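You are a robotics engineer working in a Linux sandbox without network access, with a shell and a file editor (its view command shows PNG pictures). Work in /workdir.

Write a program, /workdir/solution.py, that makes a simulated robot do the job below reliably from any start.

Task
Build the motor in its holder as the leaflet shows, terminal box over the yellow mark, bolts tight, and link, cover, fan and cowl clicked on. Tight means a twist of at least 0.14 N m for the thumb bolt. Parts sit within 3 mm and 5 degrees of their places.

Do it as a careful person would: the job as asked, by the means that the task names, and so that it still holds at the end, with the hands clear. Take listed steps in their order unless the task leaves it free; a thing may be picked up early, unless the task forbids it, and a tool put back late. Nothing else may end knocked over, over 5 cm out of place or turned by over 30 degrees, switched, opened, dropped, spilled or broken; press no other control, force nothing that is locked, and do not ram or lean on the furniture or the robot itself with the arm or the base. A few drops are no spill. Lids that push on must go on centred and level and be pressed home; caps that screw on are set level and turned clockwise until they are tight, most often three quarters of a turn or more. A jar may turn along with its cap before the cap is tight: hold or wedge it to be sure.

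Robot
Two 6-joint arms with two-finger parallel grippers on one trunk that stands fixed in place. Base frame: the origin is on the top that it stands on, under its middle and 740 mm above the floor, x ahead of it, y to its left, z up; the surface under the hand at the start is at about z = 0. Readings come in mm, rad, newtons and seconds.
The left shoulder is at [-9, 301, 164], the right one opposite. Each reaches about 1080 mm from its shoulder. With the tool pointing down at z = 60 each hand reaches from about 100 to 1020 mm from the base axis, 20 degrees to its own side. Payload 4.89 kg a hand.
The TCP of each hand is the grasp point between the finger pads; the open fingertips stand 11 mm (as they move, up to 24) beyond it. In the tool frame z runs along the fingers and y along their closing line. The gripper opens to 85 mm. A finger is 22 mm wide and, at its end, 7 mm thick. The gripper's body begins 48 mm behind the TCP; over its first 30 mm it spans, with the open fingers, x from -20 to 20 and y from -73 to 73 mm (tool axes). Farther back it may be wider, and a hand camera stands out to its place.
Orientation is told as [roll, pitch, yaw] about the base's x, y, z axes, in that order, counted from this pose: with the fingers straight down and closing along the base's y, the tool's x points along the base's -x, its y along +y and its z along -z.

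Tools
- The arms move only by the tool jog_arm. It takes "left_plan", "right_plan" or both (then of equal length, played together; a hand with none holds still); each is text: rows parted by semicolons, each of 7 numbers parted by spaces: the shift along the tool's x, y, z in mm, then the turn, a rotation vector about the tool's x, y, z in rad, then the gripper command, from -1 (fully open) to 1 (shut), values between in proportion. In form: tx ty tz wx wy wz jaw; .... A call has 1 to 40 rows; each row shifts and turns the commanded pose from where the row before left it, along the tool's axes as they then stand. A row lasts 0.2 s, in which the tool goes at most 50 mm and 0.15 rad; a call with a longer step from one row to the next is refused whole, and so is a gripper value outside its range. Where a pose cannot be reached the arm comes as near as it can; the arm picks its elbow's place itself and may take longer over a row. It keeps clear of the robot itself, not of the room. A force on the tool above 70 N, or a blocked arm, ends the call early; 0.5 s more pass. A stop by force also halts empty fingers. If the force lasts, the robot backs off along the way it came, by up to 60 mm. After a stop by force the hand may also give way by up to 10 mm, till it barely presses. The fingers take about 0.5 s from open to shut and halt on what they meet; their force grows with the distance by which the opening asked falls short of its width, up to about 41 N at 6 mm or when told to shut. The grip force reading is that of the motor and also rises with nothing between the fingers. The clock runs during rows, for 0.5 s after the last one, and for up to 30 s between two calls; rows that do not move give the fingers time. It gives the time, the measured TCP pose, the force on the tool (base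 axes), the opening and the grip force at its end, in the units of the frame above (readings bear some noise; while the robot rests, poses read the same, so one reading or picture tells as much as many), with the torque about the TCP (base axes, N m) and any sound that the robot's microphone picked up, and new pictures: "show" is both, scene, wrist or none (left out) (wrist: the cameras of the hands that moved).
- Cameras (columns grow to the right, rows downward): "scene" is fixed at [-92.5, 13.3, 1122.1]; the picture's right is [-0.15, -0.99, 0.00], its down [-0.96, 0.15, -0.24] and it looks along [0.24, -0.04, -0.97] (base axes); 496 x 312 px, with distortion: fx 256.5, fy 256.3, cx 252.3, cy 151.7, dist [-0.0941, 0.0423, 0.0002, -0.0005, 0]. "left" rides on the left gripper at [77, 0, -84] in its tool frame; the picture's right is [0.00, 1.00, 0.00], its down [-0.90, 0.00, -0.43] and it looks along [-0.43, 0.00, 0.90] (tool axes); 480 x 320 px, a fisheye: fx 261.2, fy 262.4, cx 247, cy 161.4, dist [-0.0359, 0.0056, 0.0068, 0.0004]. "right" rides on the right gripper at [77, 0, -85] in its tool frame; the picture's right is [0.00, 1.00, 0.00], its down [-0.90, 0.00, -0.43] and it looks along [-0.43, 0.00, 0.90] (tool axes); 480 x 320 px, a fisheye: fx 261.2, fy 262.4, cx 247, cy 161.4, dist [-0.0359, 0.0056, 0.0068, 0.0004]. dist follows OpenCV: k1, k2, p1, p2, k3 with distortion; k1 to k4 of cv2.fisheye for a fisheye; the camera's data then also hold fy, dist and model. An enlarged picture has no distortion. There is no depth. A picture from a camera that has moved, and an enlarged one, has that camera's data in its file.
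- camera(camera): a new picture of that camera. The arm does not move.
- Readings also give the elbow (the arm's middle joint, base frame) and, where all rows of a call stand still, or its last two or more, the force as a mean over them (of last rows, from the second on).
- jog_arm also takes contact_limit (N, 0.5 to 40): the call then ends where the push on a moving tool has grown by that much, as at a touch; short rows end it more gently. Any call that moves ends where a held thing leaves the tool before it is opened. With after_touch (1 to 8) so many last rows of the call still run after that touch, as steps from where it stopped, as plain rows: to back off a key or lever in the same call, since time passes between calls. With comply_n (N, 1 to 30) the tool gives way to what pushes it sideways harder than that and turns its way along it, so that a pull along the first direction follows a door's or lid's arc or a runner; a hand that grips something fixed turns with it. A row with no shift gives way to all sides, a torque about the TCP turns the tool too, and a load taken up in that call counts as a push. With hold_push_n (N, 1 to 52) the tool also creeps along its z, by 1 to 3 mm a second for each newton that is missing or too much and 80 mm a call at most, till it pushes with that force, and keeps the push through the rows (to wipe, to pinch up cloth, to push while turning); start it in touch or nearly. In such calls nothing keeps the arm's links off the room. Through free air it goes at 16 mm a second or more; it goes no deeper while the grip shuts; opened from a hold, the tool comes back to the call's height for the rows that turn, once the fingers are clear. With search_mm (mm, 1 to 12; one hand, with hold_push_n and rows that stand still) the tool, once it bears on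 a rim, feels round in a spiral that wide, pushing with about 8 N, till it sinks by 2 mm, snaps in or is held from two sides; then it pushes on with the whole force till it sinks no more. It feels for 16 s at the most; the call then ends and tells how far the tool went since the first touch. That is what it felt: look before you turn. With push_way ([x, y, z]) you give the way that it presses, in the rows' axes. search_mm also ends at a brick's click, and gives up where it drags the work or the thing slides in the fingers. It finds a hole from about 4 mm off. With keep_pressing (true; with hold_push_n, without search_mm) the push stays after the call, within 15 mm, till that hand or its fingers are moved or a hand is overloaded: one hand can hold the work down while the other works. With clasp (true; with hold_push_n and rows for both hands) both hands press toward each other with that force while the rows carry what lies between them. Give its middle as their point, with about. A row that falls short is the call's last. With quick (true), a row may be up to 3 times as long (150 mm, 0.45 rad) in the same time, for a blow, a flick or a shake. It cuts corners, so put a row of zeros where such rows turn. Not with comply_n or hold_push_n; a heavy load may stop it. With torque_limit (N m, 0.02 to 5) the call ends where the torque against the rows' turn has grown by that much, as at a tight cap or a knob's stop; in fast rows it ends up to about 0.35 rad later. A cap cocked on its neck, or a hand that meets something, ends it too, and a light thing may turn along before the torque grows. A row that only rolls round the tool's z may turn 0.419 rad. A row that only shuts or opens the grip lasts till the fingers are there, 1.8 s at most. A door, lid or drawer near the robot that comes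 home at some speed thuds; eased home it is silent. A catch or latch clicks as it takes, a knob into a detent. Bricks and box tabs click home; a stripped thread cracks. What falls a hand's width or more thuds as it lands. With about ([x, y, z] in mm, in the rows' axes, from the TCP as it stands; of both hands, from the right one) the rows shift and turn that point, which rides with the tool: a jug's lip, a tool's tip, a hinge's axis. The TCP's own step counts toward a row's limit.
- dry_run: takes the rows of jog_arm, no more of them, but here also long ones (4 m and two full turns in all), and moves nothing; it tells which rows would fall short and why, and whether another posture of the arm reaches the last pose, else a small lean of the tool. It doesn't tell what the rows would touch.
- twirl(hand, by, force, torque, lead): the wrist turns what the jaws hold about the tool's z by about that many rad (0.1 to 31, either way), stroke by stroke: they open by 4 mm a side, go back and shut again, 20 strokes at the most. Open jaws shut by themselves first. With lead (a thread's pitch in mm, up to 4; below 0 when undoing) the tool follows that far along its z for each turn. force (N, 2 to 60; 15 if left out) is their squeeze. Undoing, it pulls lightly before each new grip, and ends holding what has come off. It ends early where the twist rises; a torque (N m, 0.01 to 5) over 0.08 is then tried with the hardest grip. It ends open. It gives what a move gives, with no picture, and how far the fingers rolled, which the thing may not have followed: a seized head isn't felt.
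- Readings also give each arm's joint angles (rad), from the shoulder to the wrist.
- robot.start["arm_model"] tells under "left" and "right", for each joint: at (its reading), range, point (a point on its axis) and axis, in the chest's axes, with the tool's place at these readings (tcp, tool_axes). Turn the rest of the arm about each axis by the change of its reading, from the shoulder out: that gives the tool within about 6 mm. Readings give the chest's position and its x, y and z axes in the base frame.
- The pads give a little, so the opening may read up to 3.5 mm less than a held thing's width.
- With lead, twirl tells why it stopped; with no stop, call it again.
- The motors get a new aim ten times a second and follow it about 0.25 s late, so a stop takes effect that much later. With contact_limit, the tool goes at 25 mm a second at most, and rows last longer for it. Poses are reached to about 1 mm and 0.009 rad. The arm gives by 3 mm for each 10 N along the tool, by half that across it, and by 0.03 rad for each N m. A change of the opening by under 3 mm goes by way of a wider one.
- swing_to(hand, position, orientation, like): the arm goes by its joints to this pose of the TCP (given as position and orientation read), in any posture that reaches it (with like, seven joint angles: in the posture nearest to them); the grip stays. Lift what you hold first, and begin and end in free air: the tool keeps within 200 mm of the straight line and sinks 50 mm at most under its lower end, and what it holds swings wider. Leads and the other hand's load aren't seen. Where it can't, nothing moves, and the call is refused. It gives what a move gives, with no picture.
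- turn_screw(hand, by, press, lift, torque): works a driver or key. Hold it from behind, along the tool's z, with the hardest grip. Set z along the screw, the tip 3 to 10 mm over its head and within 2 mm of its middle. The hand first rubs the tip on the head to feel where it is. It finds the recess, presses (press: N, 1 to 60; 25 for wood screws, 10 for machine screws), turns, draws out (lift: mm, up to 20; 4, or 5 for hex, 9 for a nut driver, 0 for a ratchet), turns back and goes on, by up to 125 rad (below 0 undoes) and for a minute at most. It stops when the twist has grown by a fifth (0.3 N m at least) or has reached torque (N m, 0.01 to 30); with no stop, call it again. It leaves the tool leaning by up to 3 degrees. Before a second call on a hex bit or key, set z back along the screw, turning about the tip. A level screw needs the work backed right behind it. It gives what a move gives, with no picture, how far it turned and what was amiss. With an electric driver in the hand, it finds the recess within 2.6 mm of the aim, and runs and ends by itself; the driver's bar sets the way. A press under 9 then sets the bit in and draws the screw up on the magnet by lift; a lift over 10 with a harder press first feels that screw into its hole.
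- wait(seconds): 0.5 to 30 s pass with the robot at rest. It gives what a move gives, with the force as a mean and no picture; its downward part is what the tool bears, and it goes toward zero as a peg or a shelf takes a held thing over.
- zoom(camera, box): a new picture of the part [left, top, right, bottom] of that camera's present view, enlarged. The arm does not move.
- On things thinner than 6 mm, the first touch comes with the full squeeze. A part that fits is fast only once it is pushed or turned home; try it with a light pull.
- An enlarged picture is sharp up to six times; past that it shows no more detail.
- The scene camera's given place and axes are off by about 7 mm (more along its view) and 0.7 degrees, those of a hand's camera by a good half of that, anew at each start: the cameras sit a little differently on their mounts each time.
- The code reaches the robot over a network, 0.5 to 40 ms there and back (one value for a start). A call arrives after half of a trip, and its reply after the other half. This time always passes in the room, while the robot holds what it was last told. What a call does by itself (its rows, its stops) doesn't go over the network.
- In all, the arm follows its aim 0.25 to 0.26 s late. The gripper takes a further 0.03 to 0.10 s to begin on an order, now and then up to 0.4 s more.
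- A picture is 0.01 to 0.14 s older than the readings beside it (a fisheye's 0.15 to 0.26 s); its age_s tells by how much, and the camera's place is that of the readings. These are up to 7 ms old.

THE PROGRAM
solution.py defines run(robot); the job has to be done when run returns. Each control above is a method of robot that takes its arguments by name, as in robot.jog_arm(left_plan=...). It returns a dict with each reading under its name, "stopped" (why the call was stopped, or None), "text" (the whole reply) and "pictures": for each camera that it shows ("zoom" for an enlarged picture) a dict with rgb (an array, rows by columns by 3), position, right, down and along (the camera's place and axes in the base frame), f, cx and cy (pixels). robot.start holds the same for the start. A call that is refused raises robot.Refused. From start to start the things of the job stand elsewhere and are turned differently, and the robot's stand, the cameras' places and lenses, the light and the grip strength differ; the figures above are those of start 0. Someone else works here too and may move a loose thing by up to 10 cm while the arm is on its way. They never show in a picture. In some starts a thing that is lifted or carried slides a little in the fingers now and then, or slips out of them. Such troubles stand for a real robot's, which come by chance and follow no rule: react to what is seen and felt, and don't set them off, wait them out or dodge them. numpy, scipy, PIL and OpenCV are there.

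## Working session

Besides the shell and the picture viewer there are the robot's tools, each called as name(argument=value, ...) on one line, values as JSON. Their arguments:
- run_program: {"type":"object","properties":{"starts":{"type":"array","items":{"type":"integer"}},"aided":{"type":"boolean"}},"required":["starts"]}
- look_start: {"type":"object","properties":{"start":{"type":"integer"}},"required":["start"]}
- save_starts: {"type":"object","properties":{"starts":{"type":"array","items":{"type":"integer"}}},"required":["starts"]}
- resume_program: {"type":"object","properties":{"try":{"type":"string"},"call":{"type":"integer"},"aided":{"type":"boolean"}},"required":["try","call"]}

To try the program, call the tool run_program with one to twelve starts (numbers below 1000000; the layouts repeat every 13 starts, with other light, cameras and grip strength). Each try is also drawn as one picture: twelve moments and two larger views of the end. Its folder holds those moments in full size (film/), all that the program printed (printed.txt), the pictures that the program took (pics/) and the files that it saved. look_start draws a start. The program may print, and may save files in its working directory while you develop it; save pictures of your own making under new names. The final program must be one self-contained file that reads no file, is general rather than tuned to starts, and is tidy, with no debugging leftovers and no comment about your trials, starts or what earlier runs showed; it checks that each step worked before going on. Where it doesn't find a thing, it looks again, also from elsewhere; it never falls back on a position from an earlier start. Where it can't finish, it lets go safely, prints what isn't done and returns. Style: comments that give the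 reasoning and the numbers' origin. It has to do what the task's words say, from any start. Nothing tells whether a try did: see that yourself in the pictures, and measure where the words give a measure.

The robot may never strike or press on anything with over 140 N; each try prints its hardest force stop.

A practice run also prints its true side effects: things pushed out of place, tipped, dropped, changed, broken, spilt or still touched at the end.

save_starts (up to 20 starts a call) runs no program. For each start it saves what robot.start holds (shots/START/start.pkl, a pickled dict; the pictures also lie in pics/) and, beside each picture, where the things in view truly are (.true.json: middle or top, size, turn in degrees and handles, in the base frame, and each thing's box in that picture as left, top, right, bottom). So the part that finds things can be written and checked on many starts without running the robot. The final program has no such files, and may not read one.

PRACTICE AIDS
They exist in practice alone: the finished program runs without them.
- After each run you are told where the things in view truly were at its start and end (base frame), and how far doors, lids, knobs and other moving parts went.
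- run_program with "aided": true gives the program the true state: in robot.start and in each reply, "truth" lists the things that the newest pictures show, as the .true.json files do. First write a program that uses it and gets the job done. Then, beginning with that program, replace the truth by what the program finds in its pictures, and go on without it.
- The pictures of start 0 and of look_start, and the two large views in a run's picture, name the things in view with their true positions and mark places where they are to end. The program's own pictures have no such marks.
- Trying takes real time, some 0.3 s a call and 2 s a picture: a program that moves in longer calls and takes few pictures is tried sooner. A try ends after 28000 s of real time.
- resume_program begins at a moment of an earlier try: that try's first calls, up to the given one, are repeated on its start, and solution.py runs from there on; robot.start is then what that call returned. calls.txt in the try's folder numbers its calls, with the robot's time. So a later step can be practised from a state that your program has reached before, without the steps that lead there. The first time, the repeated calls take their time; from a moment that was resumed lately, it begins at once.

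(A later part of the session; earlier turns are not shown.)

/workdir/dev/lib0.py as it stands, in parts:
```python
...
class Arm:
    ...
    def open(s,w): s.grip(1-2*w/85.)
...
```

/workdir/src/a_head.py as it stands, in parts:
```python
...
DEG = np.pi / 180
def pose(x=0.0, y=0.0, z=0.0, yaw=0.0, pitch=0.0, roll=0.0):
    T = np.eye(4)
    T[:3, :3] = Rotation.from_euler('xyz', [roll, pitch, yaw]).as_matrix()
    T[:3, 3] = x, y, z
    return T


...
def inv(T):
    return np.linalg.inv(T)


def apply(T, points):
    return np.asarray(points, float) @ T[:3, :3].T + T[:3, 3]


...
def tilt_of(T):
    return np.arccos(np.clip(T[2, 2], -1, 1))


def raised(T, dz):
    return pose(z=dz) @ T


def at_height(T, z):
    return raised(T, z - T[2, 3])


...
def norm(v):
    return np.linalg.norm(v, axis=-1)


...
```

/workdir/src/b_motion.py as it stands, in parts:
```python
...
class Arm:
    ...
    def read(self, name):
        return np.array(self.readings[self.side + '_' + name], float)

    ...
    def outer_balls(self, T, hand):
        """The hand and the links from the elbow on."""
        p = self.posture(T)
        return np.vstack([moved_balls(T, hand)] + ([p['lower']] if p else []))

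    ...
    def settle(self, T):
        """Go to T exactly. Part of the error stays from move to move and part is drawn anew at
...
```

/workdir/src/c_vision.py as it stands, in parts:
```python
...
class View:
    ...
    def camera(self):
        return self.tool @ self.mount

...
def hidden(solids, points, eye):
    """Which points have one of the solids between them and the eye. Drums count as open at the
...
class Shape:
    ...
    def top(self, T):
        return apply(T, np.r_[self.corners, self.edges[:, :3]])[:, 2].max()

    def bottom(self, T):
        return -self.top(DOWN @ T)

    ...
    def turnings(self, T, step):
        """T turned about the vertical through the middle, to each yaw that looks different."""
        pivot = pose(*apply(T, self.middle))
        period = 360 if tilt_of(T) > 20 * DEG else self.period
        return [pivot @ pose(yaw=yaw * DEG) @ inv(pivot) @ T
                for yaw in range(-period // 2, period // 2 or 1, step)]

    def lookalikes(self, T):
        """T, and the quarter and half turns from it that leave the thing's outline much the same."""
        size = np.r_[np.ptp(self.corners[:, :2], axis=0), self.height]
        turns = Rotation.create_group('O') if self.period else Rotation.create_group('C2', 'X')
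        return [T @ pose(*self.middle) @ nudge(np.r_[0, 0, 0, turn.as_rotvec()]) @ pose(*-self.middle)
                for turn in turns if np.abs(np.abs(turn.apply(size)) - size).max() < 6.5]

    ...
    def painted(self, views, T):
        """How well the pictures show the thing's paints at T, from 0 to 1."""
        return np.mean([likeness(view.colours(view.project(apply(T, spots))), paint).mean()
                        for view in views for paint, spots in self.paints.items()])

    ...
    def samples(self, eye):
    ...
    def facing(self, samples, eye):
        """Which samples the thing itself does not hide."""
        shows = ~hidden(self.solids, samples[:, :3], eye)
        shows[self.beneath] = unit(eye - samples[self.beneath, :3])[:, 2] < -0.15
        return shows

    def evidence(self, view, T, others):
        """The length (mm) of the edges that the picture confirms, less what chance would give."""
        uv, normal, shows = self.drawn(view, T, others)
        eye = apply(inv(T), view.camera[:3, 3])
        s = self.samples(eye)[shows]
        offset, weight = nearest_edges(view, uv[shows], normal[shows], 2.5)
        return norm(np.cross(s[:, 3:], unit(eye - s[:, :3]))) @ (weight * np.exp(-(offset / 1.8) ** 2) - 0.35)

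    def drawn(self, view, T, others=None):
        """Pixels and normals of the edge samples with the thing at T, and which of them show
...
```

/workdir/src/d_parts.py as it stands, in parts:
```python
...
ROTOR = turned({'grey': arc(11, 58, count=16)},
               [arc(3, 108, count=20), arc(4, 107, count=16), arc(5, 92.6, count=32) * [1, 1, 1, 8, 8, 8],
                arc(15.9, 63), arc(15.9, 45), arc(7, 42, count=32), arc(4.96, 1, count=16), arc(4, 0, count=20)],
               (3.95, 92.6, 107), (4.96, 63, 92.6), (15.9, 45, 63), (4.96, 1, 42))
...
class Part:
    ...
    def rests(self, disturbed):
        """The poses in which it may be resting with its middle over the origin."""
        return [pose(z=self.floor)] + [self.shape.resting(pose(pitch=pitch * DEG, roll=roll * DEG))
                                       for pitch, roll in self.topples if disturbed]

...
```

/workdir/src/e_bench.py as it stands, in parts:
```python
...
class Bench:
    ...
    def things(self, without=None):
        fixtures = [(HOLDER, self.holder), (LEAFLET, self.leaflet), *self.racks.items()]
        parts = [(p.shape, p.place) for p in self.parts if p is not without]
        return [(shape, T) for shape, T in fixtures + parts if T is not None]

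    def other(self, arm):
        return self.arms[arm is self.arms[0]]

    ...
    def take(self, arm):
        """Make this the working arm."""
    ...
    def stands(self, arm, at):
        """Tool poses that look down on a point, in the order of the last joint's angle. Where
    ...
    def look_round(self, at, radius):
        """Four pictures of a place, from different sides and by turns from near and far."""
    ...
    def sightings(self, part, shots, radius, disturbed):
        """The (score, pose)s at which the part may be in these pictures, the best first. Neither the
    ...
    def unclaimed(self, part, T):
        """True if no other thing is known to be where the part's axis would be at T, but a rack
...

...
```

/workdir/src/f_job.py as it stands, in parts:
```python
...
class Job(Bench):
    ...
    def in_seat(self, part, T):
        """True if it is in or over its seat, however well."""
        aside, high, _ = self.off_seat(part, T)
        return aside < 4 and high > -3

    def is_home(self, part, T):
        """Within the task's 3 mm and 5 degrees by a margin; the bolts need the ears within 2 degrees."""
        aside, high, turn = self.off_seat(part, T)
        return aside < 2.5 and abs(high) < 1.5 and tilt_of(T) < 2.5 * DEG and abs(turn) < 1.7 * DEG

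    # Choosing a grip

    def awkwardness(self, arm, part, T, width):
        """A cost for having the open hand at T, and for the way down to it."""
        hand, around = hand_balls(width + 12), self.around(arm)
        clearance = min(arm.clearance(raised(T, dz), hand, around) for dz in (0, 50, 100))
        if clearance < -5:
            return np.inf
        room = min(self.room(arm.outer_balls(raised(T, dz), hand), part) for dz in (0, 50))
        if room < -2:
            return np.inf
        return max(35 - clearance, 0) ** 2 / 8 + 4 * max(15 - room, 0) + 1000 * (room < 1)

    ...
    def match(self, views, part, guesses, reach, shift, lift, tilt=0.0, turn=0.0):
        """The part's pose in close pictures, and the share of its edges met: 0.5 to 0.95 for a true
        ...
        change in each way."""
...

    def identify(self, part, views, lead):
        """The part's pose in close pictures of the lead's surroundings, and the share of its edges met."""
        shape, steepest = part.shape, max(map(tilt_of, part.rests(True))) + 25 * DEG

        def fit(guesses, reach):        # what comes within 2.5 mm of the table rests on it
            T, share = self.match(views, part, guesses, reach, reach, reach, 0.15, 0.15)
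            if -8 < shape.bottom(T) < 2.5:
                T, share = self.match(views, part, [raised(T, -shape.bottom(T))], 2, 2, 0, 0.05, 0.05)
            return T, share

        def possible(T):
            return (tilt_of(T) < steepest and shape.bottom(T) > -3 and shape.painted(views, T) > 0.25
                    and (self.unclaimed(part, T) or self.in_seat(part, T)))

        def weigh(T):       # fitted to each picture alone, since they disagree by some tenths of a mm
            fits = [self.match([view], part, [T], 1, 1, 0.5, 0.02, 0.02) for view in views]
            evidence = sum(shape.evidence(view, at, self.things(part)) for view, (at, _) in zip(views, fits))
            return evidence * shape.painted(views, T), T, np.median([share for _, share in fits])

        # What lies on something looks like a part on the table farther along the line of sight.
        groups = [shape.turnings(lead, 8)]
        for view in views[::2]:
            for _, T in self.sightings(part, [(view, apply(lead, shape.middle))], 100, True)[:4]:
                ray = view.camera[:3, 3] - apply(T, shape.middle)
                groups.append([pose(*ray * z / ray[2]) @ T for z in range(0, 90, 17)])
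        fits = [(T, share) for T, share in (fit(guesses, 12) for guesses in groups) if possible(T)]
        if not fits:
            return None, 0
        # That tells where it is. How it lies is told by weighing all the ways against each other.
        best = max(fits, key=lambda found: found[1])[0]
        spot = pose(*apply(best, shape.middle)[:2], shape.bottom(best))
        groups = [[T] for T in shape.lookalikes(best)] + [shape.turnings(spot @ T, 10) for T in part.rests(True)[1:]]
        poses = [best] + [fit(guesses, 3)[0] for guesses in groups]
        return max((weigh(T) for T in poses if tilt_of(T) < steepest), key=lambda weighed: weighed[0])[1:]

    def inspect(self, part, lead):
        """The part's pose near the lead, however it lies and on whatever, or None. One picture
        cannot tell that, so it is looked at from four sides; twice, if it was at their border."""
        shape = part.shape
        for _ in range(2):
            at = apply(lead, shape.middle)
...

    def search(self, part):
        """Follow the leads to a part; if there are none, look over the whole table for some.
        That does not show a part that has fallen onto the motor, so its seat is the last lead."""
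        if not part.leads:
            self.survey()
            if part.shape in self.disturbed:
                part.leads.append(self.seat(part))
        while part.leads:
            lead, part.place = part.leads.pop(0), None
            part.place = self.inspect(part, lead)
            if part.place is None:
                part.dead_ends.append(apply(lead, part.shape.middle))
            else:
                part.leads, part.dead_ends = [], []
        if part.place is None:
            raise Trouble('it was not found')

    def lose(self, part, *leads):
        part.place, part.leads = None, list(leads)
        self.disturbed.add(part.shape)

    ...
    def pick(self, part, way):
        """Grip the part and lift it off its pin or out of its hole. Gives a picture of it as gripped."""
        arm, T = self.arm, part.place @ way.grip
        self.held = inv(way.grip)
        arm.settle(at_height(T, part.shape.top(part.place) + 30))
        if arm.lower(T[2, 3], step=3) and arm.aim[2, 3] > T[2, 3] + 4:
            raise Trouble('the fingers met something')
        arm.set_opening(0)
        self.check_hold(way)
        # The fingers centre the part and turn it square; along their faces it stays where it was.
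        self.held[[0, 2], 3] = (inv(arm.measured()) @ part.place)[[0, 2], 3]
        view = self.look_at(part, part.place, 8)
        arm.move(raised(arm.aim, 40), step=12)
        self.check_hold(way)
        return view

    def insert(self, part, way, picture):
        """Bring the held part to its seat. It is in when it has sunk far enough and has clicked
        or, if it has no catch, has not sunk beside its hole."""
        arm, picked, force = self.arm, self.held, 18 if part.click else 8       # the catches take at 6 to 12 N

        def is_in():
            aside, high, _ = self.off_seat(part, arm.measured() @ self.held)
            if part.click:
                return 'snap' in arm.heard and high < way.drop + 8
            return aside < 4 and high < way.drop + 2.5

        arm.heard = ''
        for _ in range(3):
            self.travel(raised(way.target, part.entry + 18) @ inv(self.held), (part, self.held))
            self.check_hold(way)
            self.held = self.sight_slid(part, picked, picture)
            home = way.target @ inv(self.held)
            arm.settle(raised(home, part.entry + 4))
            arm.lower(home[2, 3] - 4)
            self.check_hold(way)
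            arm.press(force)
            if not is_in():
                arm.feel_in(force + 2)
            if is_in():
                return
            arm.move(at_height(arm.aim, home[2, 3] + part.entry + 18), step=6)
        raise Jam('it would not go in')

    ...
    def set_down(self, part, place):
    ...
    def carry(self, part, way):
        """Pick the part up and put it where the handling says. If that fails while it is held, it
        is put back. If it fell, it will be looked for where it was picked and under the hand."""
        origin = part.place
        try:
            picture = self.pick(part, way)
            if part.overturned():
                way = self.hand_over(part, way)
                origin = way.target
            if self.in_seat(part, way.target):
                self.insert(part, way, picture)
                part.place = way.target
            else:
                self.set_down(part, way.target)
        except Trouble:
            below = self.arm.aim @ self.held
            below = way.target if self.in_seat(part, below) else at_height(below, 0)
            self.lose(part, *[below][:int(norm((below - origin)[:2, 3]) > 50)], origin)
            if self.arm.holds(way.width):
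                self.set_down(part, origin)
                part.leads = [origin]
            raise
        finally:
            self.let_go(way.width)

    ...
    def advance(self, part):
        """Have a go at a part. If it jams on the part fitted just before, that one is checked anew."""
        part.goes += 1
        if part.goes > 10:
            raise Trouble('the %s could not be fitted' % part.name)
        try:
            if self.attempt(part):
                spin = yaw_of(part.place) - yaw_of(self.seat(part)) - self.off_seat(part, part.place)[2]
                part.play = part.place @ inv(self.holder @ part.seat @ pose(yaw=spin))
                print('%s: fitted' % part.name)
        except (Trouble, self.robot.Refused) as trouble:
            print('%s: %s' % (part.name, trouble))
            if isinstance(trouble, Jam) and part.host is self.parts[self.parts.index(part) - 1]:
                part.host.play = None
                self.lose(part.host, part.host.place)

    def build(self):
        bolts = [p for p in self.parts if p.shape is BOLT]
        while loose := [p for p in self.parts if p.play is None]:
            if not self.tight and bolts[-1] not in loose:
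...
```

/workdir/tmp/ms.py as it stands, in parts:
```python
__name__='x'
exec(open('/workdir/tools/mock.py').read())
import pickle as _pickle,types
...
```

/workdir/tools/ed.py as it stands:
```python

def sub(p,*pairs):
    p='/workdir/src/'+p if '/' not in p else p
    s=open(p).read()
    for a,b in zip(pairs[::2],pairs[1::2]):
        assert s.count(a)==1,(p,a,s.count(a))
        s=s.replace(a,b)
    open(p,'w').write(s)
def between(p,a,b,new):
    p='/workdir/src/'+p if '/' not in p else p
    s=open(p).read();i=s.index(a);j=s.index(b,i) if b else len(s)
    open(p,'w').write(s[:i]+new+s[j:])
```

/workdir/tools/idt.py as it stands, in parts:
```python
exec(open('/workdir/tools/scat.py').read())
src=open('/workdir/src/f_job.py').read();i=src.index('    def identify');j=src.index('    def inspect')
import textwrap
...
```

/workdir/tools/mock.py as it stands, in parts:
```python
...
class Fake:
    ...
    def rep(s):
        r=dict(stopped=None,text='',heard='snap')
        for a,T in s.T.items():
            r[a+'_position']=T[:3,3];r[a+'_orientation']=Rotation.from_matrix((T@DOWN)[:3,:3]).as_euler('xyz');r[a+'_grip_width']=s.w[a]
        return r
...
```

```bash
cd /workdir && export OMP_NUM_THREADS=1 OPENBLAS_NUM_THREADS=1 && cat > tmp/t.py <<'E'
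exec(open('/workdir/tools/ed.py').read())
between('f_job.py','    def identify(','    def search(','''    def identify(self, part, views, lead):
        """The part's pose in close pictures of the lead's surroundings, and the share of its edges met."""
        shape, others, steepest = part.shape, self.things(part), max(map(tilt_of, part.rests(True))) + 25 * DEG

        def trust(T):       # the few edges of a mostly hidden pose are easily met by chance
            showing = np.median([shape.showing(view, T, others) for view in views])
            return 1 if self.in_seat(part, T) else min(showing / 0.7, 1)

        def fit(guesses, reach):        # what comes within 2.5 mm of the table rests on it
            T, share = self.match(views, part, guesses, reach, reach, reach, 0.15, 0.15)
            if -8 < shape.bottom(T) < 2.5:
                T, share = self.match(views, part, [raised(T, -shape.bottom(T))], 2, 2, 0, 0.05, 0.05)
            return T, share * trust(T)

        def possible(T):
            return (tilt_of(T) < steepest and shape.bottom(T) > -3 and shape.painted(views, T) > 0.25
                    and (self.unclaimed(part, raised(T, 4)) or self.in_seat(part, T)))

        def weigh(T):       # fitted to each picture alone, since they disagree by some tenths of a mm
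            fits = [self.match([view], part, [T], 1, 1, 0.5, 0.02, 0.02) for view in views]
            evidence = sum(shape.evidence(view, at, others) for view, (at, _) in zip(views, fits))
            return evidence * shape.painted(views, T), T, np.median([share for _, share in fits]) * trust(T)

        # What lies on something looks like a part on the table farther along the line of sight.
        groups = [shape.turnings(lead, 8)]
        for view in views[::2]:
            for _, T in self.sightings(part, [(view, apply(lead, shape.middle))], 100, True)[:5]:
                ray = view.camera[:3, 3] - apply(T, shape.middle)
                groups.append([pose(*ray * z / ray[2]) @ T for z in range(0, 90, 17)])
        fits = [(T, share) for T, share in (fit(guesses, 12) for guesses in groups) if possible(T)]
        if not fits:
            return None, 0
        # That tells where it is. How it lies is told by weighing all the ways against each other.
        best = max(fits, key=lambda found: found[1])[0]
        spot = pose(*apply(best, shape.middle)[:2], shape.bottom(best))
        groups = [[T] for T in shape.lookalikes(best)] + [shape.turnings(spot @ T, 10) for T in part.rests(True)[1:]]
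        poses = [best] + [fit(guesses, 3)[0] for guesses in groups]
        return max((weigh(T) for T in poses if tilt_of(T) < steepest), key=lambda weighed: weighed[0])[1:]

    def inspect(self, part, lead):
        """The part's pose near the lead, however it lies and on whatever, or None. One picture
        cannot tell that, so it is looked at from four sides; twice, if it was at their border."""
        shape = part.shape
        for _ in range(2):
            at = apply(lead, shape.middle)
            self.take(max(self.arms, key=lambda arm: len(self.stands(arm, at)) * (1.6 if arm is self.arm else 1)))
            lead, share = self.identify(part, self.look_round(at, max(shape.radius, shape.height / 2) + 50), lead)
            if share < 0.25 or norm(apply(lead, shape.middle) - at) < 35:
                break
        return lead if share > (0.37 if shape is ROTOR else 0.5) else None      # bare steel mirrors the table

''')
sub('c_vision.py','''    def evidence(self''','''    def showing(self, view, T, others):
        """The share of the edges on its near side that are in the picture and not hidden."""
        eye = apply(inv(T), view.camera[:3, 3])
        return self.drawn(view, T, others)[2].sum() / max(self.facing(self.samples(eye), eye).sum(), 1)

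    def evidence(self''')
sub('f_job.py','''        arm.settle(at_height(T, part.shape.top(part.place) + 30))
''','''        arm.settle(at_height(T, arm.aim[2, 3] - 5))
''','''        room = min(self.room(arm.outer_balls(raised(T, dz), hand), part) for dz in (0, 50))
''','''        balls = arm.outer_balls(T, hand)
        room = self.room(np.vstack([balls + [0, 0, dz, 0] for dz in (0, 15, 30, 50, 75)]), part)
''','''                return 'snap' in arm.heard and high < way.drop + 8
''','''                return self.open_catches() < 0 and high < way.drop + 8
''','''        arm.heard = ''
''','','''    # Choosing a grip
''','''    def open_catches(self):
        """How many of the fitted parts are not clicked on: a catch snaps as it takes and pops as it lets go."""
        heard = ''.join(arm.heard for arm in self.arms)
        return sum(p.click for p in self.parts if p.play is not None) - heard.count('snap') + heard.count('pop')

    # Choosing a grip
''','''            else:
                self.set_down(part, way.target)
''','''            else:
                self.set_down(part, way.target)
                if tilt_of(way.target) > 60 * DEG and not part.shape.period:        # it may roll
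                    part.leads = [way.target]
''','''        """Have a go at a part. If it jams on the part fitted just before, that one is checked anew."""
''','''        """Have a go at a part. If it jams on the part fitted just before, or a catch has come open,
        the earlier part is seen to first."""
''','''                part.host.play = None
                self.lose(part.host, part.host.place)
''','''                self.lose(part.host, part.host.place)
        if self.open_catches() > 0:
            last = [p for p in self.parts if p.click and p.play is not None][-1]
            self.lose(last, last.place)
''','''        part.place, part.leads = None, list(leads)
''','''        part.place, part.play, part.leads = None, None, list(leads)
''')
sub('/workdir/tools/mock.py',"heard='snap')","heard='snap' if 1 else '')")
E
python tmp/t.py; timeout 570 python tools/ids.py 31:42:2,31:43:5,31:43:6,31:43:11,31:43:16,31:43:17,31:43:21,31:43:24,31:43:25,31:43:27,31:43:29,31:44:6,31:44:7,31:45:5,31:45:8,31:38:4,31:43:8,31:41:3,31:40:8,31:43:20; tail -10 tmp/i1.txt | cut -c1-120
```

```text
31:42:2 sleeve         TRUE  share 0.64 paint 1.00 tilt  90/90 bottom -0 err 1.4, true 36 away vis [1. 1. 1. 1.] sh [0.54 0.61 0.66 0.75]
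31:43:5 first bolt     TRUE  share 0.67 paint 1.00 tilt  86/92 bottom -0 err 3.2, true 65 away vis [0.9 0.9 0.9 0.9] sh [0.73 0.62 0.72 0.58]
31:43:6 first bolt     TRUE  share 0.62 paint 1.00 tilt  86/92 bottom -0 err 3.5, true 35 away vis [0.9 0.9 0.9 0.9] sh [0.64 0.61 0.66 0.55]
31:43:11 second bolt    TRUE  share 0.77 paint 1.00 tilt  88/92 bottom -0 err 2.1, true 27 away vis [1.  1.  0.9 1. ] sh [0.79 0.76 0.76 0.78]
31:43:16 second bolt    TRUE  share 0.62 paint 1.00 tilt  89/92 bottom 0 err 1.9, true 49 away vis [1. 1. 1. 1.] sh [0.65 0.6  0.8  0.57]
31:43:17 second bolt    TRUE  share 0.72 paint 1.00 tilt  89/92 bottom -0 err 1.9, true 39 away vis [1. 1. 1. 1.] sh [0.66 0.78 0.86 0.66]
31:43:21 second bolt    TRUE  share 0.70 paint 1.00 tilt  87/92 bottom -0 err 2.8, true 39 away vis [0.9 0.9 1.  1. ] sh [0.61 0.77 0.86 0.62]
31:43:24 second bolt    TRUE  share 0.69 paint 1.00 tilt  86/92 bottom 0 err 3.6, true 58 away vis [0.9 0.9 0.4 0.9] sh [0.57 0.55 0.82 0.8 ]
31:43:25 second bolt    TRUE  share 0.78 paint 1.00 tilt  85/92 bottom 0 err 3.6, true 39 away vis [0.9 0.9 0.7 0.9] sh [0.76 0.64 0.87 0.8 ]
31:43:27 second bolt    TRUE  share 0.81 paint 1.00 tilt  88/92 bottom -0 err 2.4, true 46 away vis [1.  1.  0.8 1. ] sh [0.77 0.84 0.84 0.73]
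31:43:29 second bolt    TRUE  share 0.79 paint 1.00 tilt  87/92 bottom 6 err 3.2, true 39 away vis [1.  1.  0.8 1. ] sh [0.8  0.67 0.82 0.78]
31:44:6 fan            TRUE  share 0.94 paint 1.00 tilt   0/0 bottom 8 err 0.6, true 41 away vis [1.  0.1 1.  1. ] sh [0.95 0.7  0.93 0.97]
31:44:7 fan            TRUE  share 0.97 paint 1.00 tilt   0/0 bottom 7 err 0.8, true 38 away vis [1.  0.6 1.  1. ] sh [0.97 0.97 0.95 0.97]
31:45:5 cover          false share 0.30 paint 0.85 tilt  94/90 bottom -0 err 192.2, true 139 away vis [0.2 0.4 0.5 0.6] sh [0.56 0.37 0.78 0.24]
31:45:8 second bolt    false share 0.22 paint 0.91 tilt  85/84 bottom -9 err 221.7, true 191 away vis [0.2 0.3 0.4 0.3] sh [0.44 0.62 0.43 0.79]
31:38:4 first bolt     false share 0.08 paint 0.55 tilt  84/84 bottom 0 err 98.6, true 89 away vis [0.1 0.3 0.3 0.3] sh [0.25 0.39 0.16 0.13]
31:43:8 first bolt     TRUE  share 0.90 paint 1.00 tilt   1/0 bottom 4 err 0.8, true 4 away vis [0.8 1.  0.8 1. ] sh [0.92 0.87 0.93 0.79]
31:41:3 first bolt     TRUE  share 0.90 paint 1.00 tilt   0/0 bottom 47 err 0.3, true 2 away vis [0.8 1.  0.8 1. ] sh [0.87 0.92 0.95 0.87]
31:40:8 rotor          TRUE  share 0.71 paint 1.00 tilt   1/0 bottom 13 err 1.0, true 1 away vis [0.7 0.8 0.7 0.8] sh [0.62 0.69 0.74 0.78]
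31:43:20 second bolt    false share 0.31 paint 0.85 tilt  83/92 bottom 8 err 109.4, true 194 away vis [0.7 0.2 1.  0.3] sh [0.39 0.81 0.26 0.56]
31:45:6 cover          TRUE  share 0.74 paint 1.00 tilt  90/90 bottom 0 err 1.1, true 65 away vis [0.7 0.7 0.7 0.8] sh [
31:45:7 cover          TRUE  share 0.79 paint 1.00 tilt  90/90 bottom -0 err 0.6, true 1 away vis [1. 1. 1. 1.] sh [0.85
31:45:8 second bolt    false share 0.51 paint 0.59 tilt  85/84 bottom 21 err 222.6, true 191 away vis [0.5 0.2 0.3 0.2] 
31:45:9 second bolt    false share 0.45 paint 0.50 tilt  84/84 bottom 13 err 218.2, true 210 away vis [1.  0.9 0.3 0.2] 
31:45:10 second bolt    false share 0.33 paint 0.75 tilt  95/84 bottom 34 err 254.1, true 307 away vis [0.  0.1 0.3 0.1]
31:45:11 second bolt    false share 0.33 paint 0.40 tilt  85/84 bottom 11 err 226.6, true 251 away vis [0.2 1.  1.  0.2]
31:45:12 second bolt    TRUE  share 0.78 paint 1.00 tilt  84/84 bottom -0 err 0.3, true 2 away vis [1. 1. 1. 1.] sh [0.8
31:45:13 fan            false share 0.22 paint 0.95 tilt 150/0 bottom 67 err 176.1, true 201 away vis [0.7 0.5 0.1 0.5] 
31:45:14 fan            TRUE  share 0.95 paint 1.00 tilt   0/0 bottom -0 err 0.9, true 84 away vis [0.3 0.6 0.9 0.6] sh 
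31:45:15 fan            TRUE  share 0.96 paint 1.00 tilt   0/0 bottom 0 err 0.7, true 1 away vis [1. 1. 1. 1.] sh [0.95 
```

```bash
cd /workdir; ls; wc -l src/*.py dev/*.py tools/*.py; ls runs | tail -12
```

```text
dev
old
pics
runs
shots
solution.py
src
start0
tmp
tools
    85 src/a_head.py
   229 src/b_motion.py
   379 src/c_vision.py
   192 src/d_parts.py
   264 src/e_bench.py
   563 src/f_job.py
    34 dev/dbg.py
    17 dev/drop.py
    18 dev/e1.py
    13 dev/e2.py
    20 dev/e3.py
    23 dev/e4.py
    26 dev/e5.py
    49 dev/e6.py
    76 dev/e7.py
     7 dev/e7a.py
     4 dev/e7b.py
    17 dev/e8.py
    14 dev/e9.py
    31 dev/flip.py
    50 dev/hooks.py
    71 dev/lib0.py
     5 dev/quiet.py
    46 dev/scatter.py
    53 tools/common.py
    12 tools/ed.py
     9 tools/fitrep.py
    78 tools/geo.py
    19 tools/ids.py
    17 tools/idt.py
    18 tools/idt2.py
    10 tools/idv.py
    15 tools/ins.py
    14 tools/insp.py
    25 tools/mkdrop.py
    15 tools/mkslid.py
    65 tools/mock.py
    14 tools/mont.py
     9 tools/moves.py
    20 tools/refit.py
    30 tools/scat.py
    13 tools/show.py
    24 tools/slides.py
    11 tools/slrep.py
    29 tools/surv.py
     8 tools/under.py
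  2741 total
029_start33
029_start34
029_start36
029_start37
031_start38
031_start39
031_start40
031_start41
031_start42
031_start43
031_start44
031_start45
```

```bash
cd /workdir; cat src/a_head.py src/b_motion.py
```

```text
import collections
import functools
import itertools

import cv2
import numpy as np
from scipy.optimize import least_squares
from scipy.spatial.distance import cdist
from scipy.spatial.transform import Rotation

# ---------------------------------------------------------------------------
# Poses: 4 x 4 matrices in the base frame, mm and rad
# ---------------------------------------------------------------------------

DOWN = np.diag([-1.0, 1.0, -1.0, 1.0])      # the tool's axes at orientation [0, 0, 0]
DEG = np.pi / 180


def pose(x=0.0, y=0.0, z=0.0, yaw=0.0, pitch=0.0, roll=0.0):
    T = np.eye(4)
    T[:3, :3] = Rotation.from_euler('xyz', [roll, pitch, yaw]).as_matrix()
    T[:3, 3] = x, y, z
    return T


def nudge(v):
    """The pose that shifts by v[:3] and turns by the rotation vector v[3:]."""
    T = np.eye(4)
    T[:3, :3] = Rotation.from_rotvec(v[3:]).as_matrix()
    T[:3, 3] = v[:3]
    return T


def inv(T):
    return np.linalg.inv(T)


def apply(T, points):
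    return np.asarray(points, float) @ T[:3, :3].T + T[:3, 3]


def as_vector(T):
    return np.r_[T[:3, 3], Rotation.from_matrix(T[:3, :3]).as_rotvec()]


def wrap(angle, period=2 * np.pi):
    return (angle + period / 2) % period - period / 2


def yaw_of(T):
    return np.arctan2(T[1, 0], T[0, 0])


def tilt_of(T):
    return np.arccos(np.clip(T[2, 2], -1, 1))


def raised(T, dz):
    return pose(z=dz) @ T


def at_height(T, z):
    return raised(T, z - T[2, 3])


def fingerprint(T):
    return (np.round(T, 2) + 0.0).tobytes()      # adding 0.0 turns -0.0 into 0.0


def norm(v):
    return np.linalg.norm(v, axis=-1)


def unit(v):
    return v / (norm(v)[..., None] + 1e-12)


class Trouble(Exception):
    """A step did not work out; the caller may try it again."""


class Jam(Trouble):
    """A part would not go into its seat."""


# ---------------------------------------------------------------------------
# The arms: kinematics, clearance and moves
# ---------------------------------------------------------------------------

# Link lengths, read from robot.start["arm_model"].
SHOULDER_Z, UPPER_ARM, FOREARM, WRIST, HAND = 164.0, 425.0, 392.0, 100.0, 242.0
SHOULDER_SIDE, HAND_SIDE = 138.0, 134.0      # offsets from the plane of the forearm
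STIFFNESS = 2.7                              # N for each mm that the tool is told to go too far

# The robot is modelled by balls (x, y, z, radius), sized so that they touch within about 10 mm
# of where dry_run refuses. These are the camera mast between the arms: foot, bracket and pole.
MAST = np.array([[0, 0, 5, 51], [0, 0, 28, 51], [-3, 0, 77, 38], [-35, 0, 77, 38], [-67, 0, 77, 38]]
                + [[-5 - 0.235 * h, 0, 130 + h, 16] for h in range(0, 600, 20)], float)


def tip_reach(opening):
    """How far the fingertips stand beyond the TCP: they swing on 57 mm links."""
    return np.sqrt(57.0 ** 2 - (opening / 2 - 5.4) ** 2) - 32.6


def hand_balls(opening):
    """The hand and its camera in the tool frame."""
    half, tip = opening / 2, tip_reach(opening)
    balls = [[0, 0, -80, 40], [0, 0, -115, 45], [0, 0, -150, 45], [0, 0, -185, 45],
             [0, 0, -220, 45], [0, 0, -255, 45], [80, 0, -98, 22], [52, 0, -112, 22]]
    for s in (-1, 1):
        balls += [[x, s * (half + 3.5), tip - z, 4] for x in (-7, 0, 7) for z in (3.5, 10, 17)]
        balls += [[0, s * (half + 8), tip - 30, 11], [0, s * (half + 14), tip - 52, 17],
                  [0, s * (42 + half / 4), -61, 21]]
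    return np.array(balls, float)


def gap(balls, others):
    """The least distance between two sets of balls."""
    return (cdist(balls[:, :3], others[:, :3]) - balls[:, 3:] - others[:, 3]).min()


def moved_balls(T, balls):
    return np.column_stack([apply(T, balls[:, :3]), balls[:, 3]])


def ball_chain(a, b, radius, count):
    return np.append(a, radius) + np.outer(np.arange(count) / (count - 1), np.append(b - a, 0))


class Arm:
    """One arm. It keeps track of the commanded pose (aim), from which jog_arm's rows count."""

    def __init__(self, robot, side, readings):
        self.robot, self.side, self.readings = robot, side, readings
        self.sign = 1 if side == 'left' else -1
        self.base = np.array([60.0, 420.0 * self.sign, SHOULDER_Z])
        self.aim = self.measured()
        self.opening = 85.0         # as commanded
        self.mount = MOUNT          # the camera's pose in the tool frame, until it is calibrated
        self.heard = ''

    # Readings

    def read(self, name):
        return np.array(self.readings[self.side + '_' + name], float)

    def measured(self):
        roll, pitch, yaw = self.read('orientation')
        return pose(*self.read('position'), yaw, pitch, roll) @ DOWN

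    def width(self):
        return float(self.read('grip_width'))

    def call(self, tool, **arguments):
        reply = getattr(self.robot, tool)(**arguments)
        self.readings.update(reply)
        self.heard += str(reply.get('heard', ''))
        return reply

    # Geometry

    def posture(self, T):
        """For a tool pose, elbow up: the arm's heading, its last joint's angle (twist), the
        wrist's distance from the shoulder (span) and the links' balls. None if out of reach."""
        along = T[:3, 2]
        knuckle = T[:3, 3] - HAND * along
        dx, dy = (knuckle - self.base)[:2]
        reach = np.hypot(dx, dy)
        if reach < HAND_SIDE + 10:
            return None
        heading = np.arctan2(dy, dx) + self.sign * np.arcsin(HAND_SIDE / reach)
        out = np.array([np.cos(heading), np.sin(heading), 0])
        side = self.sign * np.array([out[1], -out[0], 0])
        link = unit(self.sign * np.cross(side, along))
        wrist = knuckle - WRIST * link - HAND_SIDE * side
        r, z = (wrist - self.base) @ out, wrist[2] - SHOULDER_Z
        span = np.hypot(r, z)
        if not 100 < span < UPPER_ARM + FOREARM - 10:
            return None
        lift = np.arctan2(z, r) + np.arccos(
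            (UPPER_ARM ** 2 + span ** 2 - FOREARM ** 2) / (2 * UPPER_ARM * span))
        elbow = self.base + UPPER_ARM * (np.cos(lift) * out + [0, 0, np.sin(lift)])
        offset = SHOULDER_SIDE * side
        upper = np.vstack([[*self.base[:2], 16, 105], ball_chain(self.base * [1, 1, 0], self.base, 76, 5),
                           ball_chain(self.base, self.base + 1.1 * offset, 80, 5),
                           ball_chain(self.base + offset, elbow + offset, 45, 12)])
        lower = np.vstack([ball_chain(elbow + offset, elbow, 50, 4), ball_chain(elbow, wrist, 43, 12),
                           ball_chain(wrist, knuckle - WRIST * link, 36, 6),
                           ball_chain(knuckle - (WRIST + 28) * link, knuckle, 39, 6)])
        twist = np.arctan2(np.cross(link, T[:3, 0]) @ along, -link @ T[:3, 0])
        return dict(heading=heading, twist=twist, span=span, upper=upper, lower=lower)

    def balls(self, T):
        p = self.posture(T)
        return np.vstack([p['upper'], p['lower'], moved_balls(T, hand_balls(85))])

    def outer_balls(self, T, hand):
        """The hand and the links from the elbow on."""
        p = self.posture(T)
        return np.vstack([moved_balls(T, hand)] + ([p['lower']] if p else []))

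    def clearance(self, T, hand, around):
        """The room (mm) that arm and hand have at a tool pose, from the arm itself and from the
        balls around. Its limits count too: dry_run stops the span at 153 mm, and the last joint
        ends at 175 degrees."""
        p = self.posture(T)
        if p is None or abs(p['heading']) > 165 * DEG:
            return -100.0
        hand = moved_balls(T, hand)
        return min(p['span'] - 153, 2 * (168 - abs(p['twist']) / DEG),
                   gap(hand, p['upper']), gap(np.vstack([hand, p['lower']]), around))

    def coordinates(self, T):
        """x, y, z, yaw, pitch, roll, with the yaw counted as the last joint has to go."""
        roll, pitch, yaw = Rotation.from_matrix((T @ DOWN)[:3, :3]).as_euler('xyz')
        p = self.posture(T)
        middle = p['heading'] + p['twist'] if p else 0.0
        return np.r_[T[:3, 3], middle + wrap(yaw - middle), pitch, roll]

    def path(self, targets, step=45.0, turn=0.14, start=None):
        """The poses of the rows that lead from the aim through the targets in straight lines."""
        poses, a = [], self.coordinates(self.aim if start is None else start)
        for b in map(self.coordinates, targets):
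            n = int(np.ceil(max(norm((b - a)[:3]) / step, np.abs(b - a)[3:].sum() / turn) - 1e-6))
            poses += [pose(*(a + (b - a) * i / n)) @ DOWN for i in range(1, n + 1)]
            a = b
        return poses or [targets[-1]]

    def polar(self, heading, reach, z):
        """Tool down, last joint in its middle; the heading counts outward from straight ahead."""
        return pose(*self.base[:2], z, self.sign * heading) @ pose(reach, -self.sign * HAND_SIDE) @ DOWN

    def parking_way(self):
        """Up, then round the base toward the mast: that turns the shoulder, which stands out
        sideways, to the back and leaves the table about this arm's foot to the other arm."""
        return [self.polar(-heading * DEG, 300 - heading, 620) for heading in (50, 67, 84, 100)]

    # Moves

    def plan(self, poses):
        jaw = np.clip(1 - self.opening / 42.5, -1, 1)
        rows = [np.r_[as_vector(inv(a) @ b), jaw] for a, b in zip([self.aim] + poses, poses)]
        return {self.side + '_plan': ';'.join(' '.join('%.5f' % v for v in row) for row in rows)}

    def can_go(self, targets):
        try:
            reply = self.robot.dry_run(**self.plan(self.path(targets, 400, 0.7)))
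        except self.robot.Refused:
            return False
        return 'fall short' not in reply['text']

    def follow(self, poses, **options):
        """Jog through the poses. Gives why it stopped, or None; after a stop or a push the
        commanded pose is where the tool got to."""
        for i in range(0, len(poses), 40):
            rows = poses[i:i + 40]
            reply = self.call('jog_arm', **self.plan(rows), **options)
            stop = reply['stopped'] or ('out of reach' if 'out of reach' in reply['text'] else None)
            self.aim = self.measured() if stop or 'hold_push_n' in options else rows[-1]
            if stop:
                return stop
        return None

    def move(self, *targets, step=45.0):
        """Go through free air. The arm misses by more after a long last row, so that is split up.
        Where the robot itself is in the way, the hand goes back as it came, lest it be trapped."""
        poses = [self.aim] + self.path(targets, step)
        stop = self.follow(poses[1:-1] + self.path(poses[-1:], 15, start=poses[-2]) + poses[-1:])
        misses = [norm(as_vector(inv(T) @ self.measured()) * [1, 1, 1, 80, 80, 80]) for T in poses]
        if misses[-1] > (4 if stop else 15):
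            self.aim = self.measured()
            if stop == 'out of reach':
                self.follow(self.path(poses[np.argmin(misses)::-1], step))
            raise Trouble(stop or 'the %s arm did not get there' % self.side)

    def settle(self, T):
        """Go to T exactly. Part of the error stays from move to move and part is drawn anew at
        each approach (0.6 mm), so only 70 % of it is corrected at a time."""
        self.move(T, step=15)
        for _ in range(4):
            error = as_vector(inv(T) @ self.measured())
            if norm(error[:2]) < 0.7 and abs(error[2]) < 1.2 and norm(error[3:]) < 0.01:
                break
            self.aim = T @ nudge(0.7 * error)
            self.move(raised(T, 2), T)

    def lower(self, z, step=1.6):
        """Sink to the height z, by default at 8 mm/s, where a touch on steel stays gentle.
        True if it touched; the commanded pose then stays on its line."""
        T = at_height(self.aim, z)
        touched = self.follow(self.path([T], step), contact_limit=6) is not None
        if touched:
            self.aim = at_height(T, self.measured()[2, 3])
        return touched

    def press(self, force):
        """Push down with about this force and ease off again."""
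        self.follow(self.path([raised(self.aim, -force / STIFFNESS)], 1.3))
        self.follow([at_height(self.aim, self.measured()[2, 3])])

    def feel_in(self, force):
        """Let the held part, which bears on a rim, feel for its hole."""
        self.follow([self.aim] * 3, hold_push_n=force, search_mm=4, push_way=(-self.aim[2, :3]).tolist())

    def set_opening(self, opening):
        self.opening = opening
        self.follow([self.aim])

    def holds(self, width):
        """The pads give, so the opening reads up to 3.5 mm less than what they hold."""
        return self.opening < width and width - 3.5 < self.width() < width + 1.5
```

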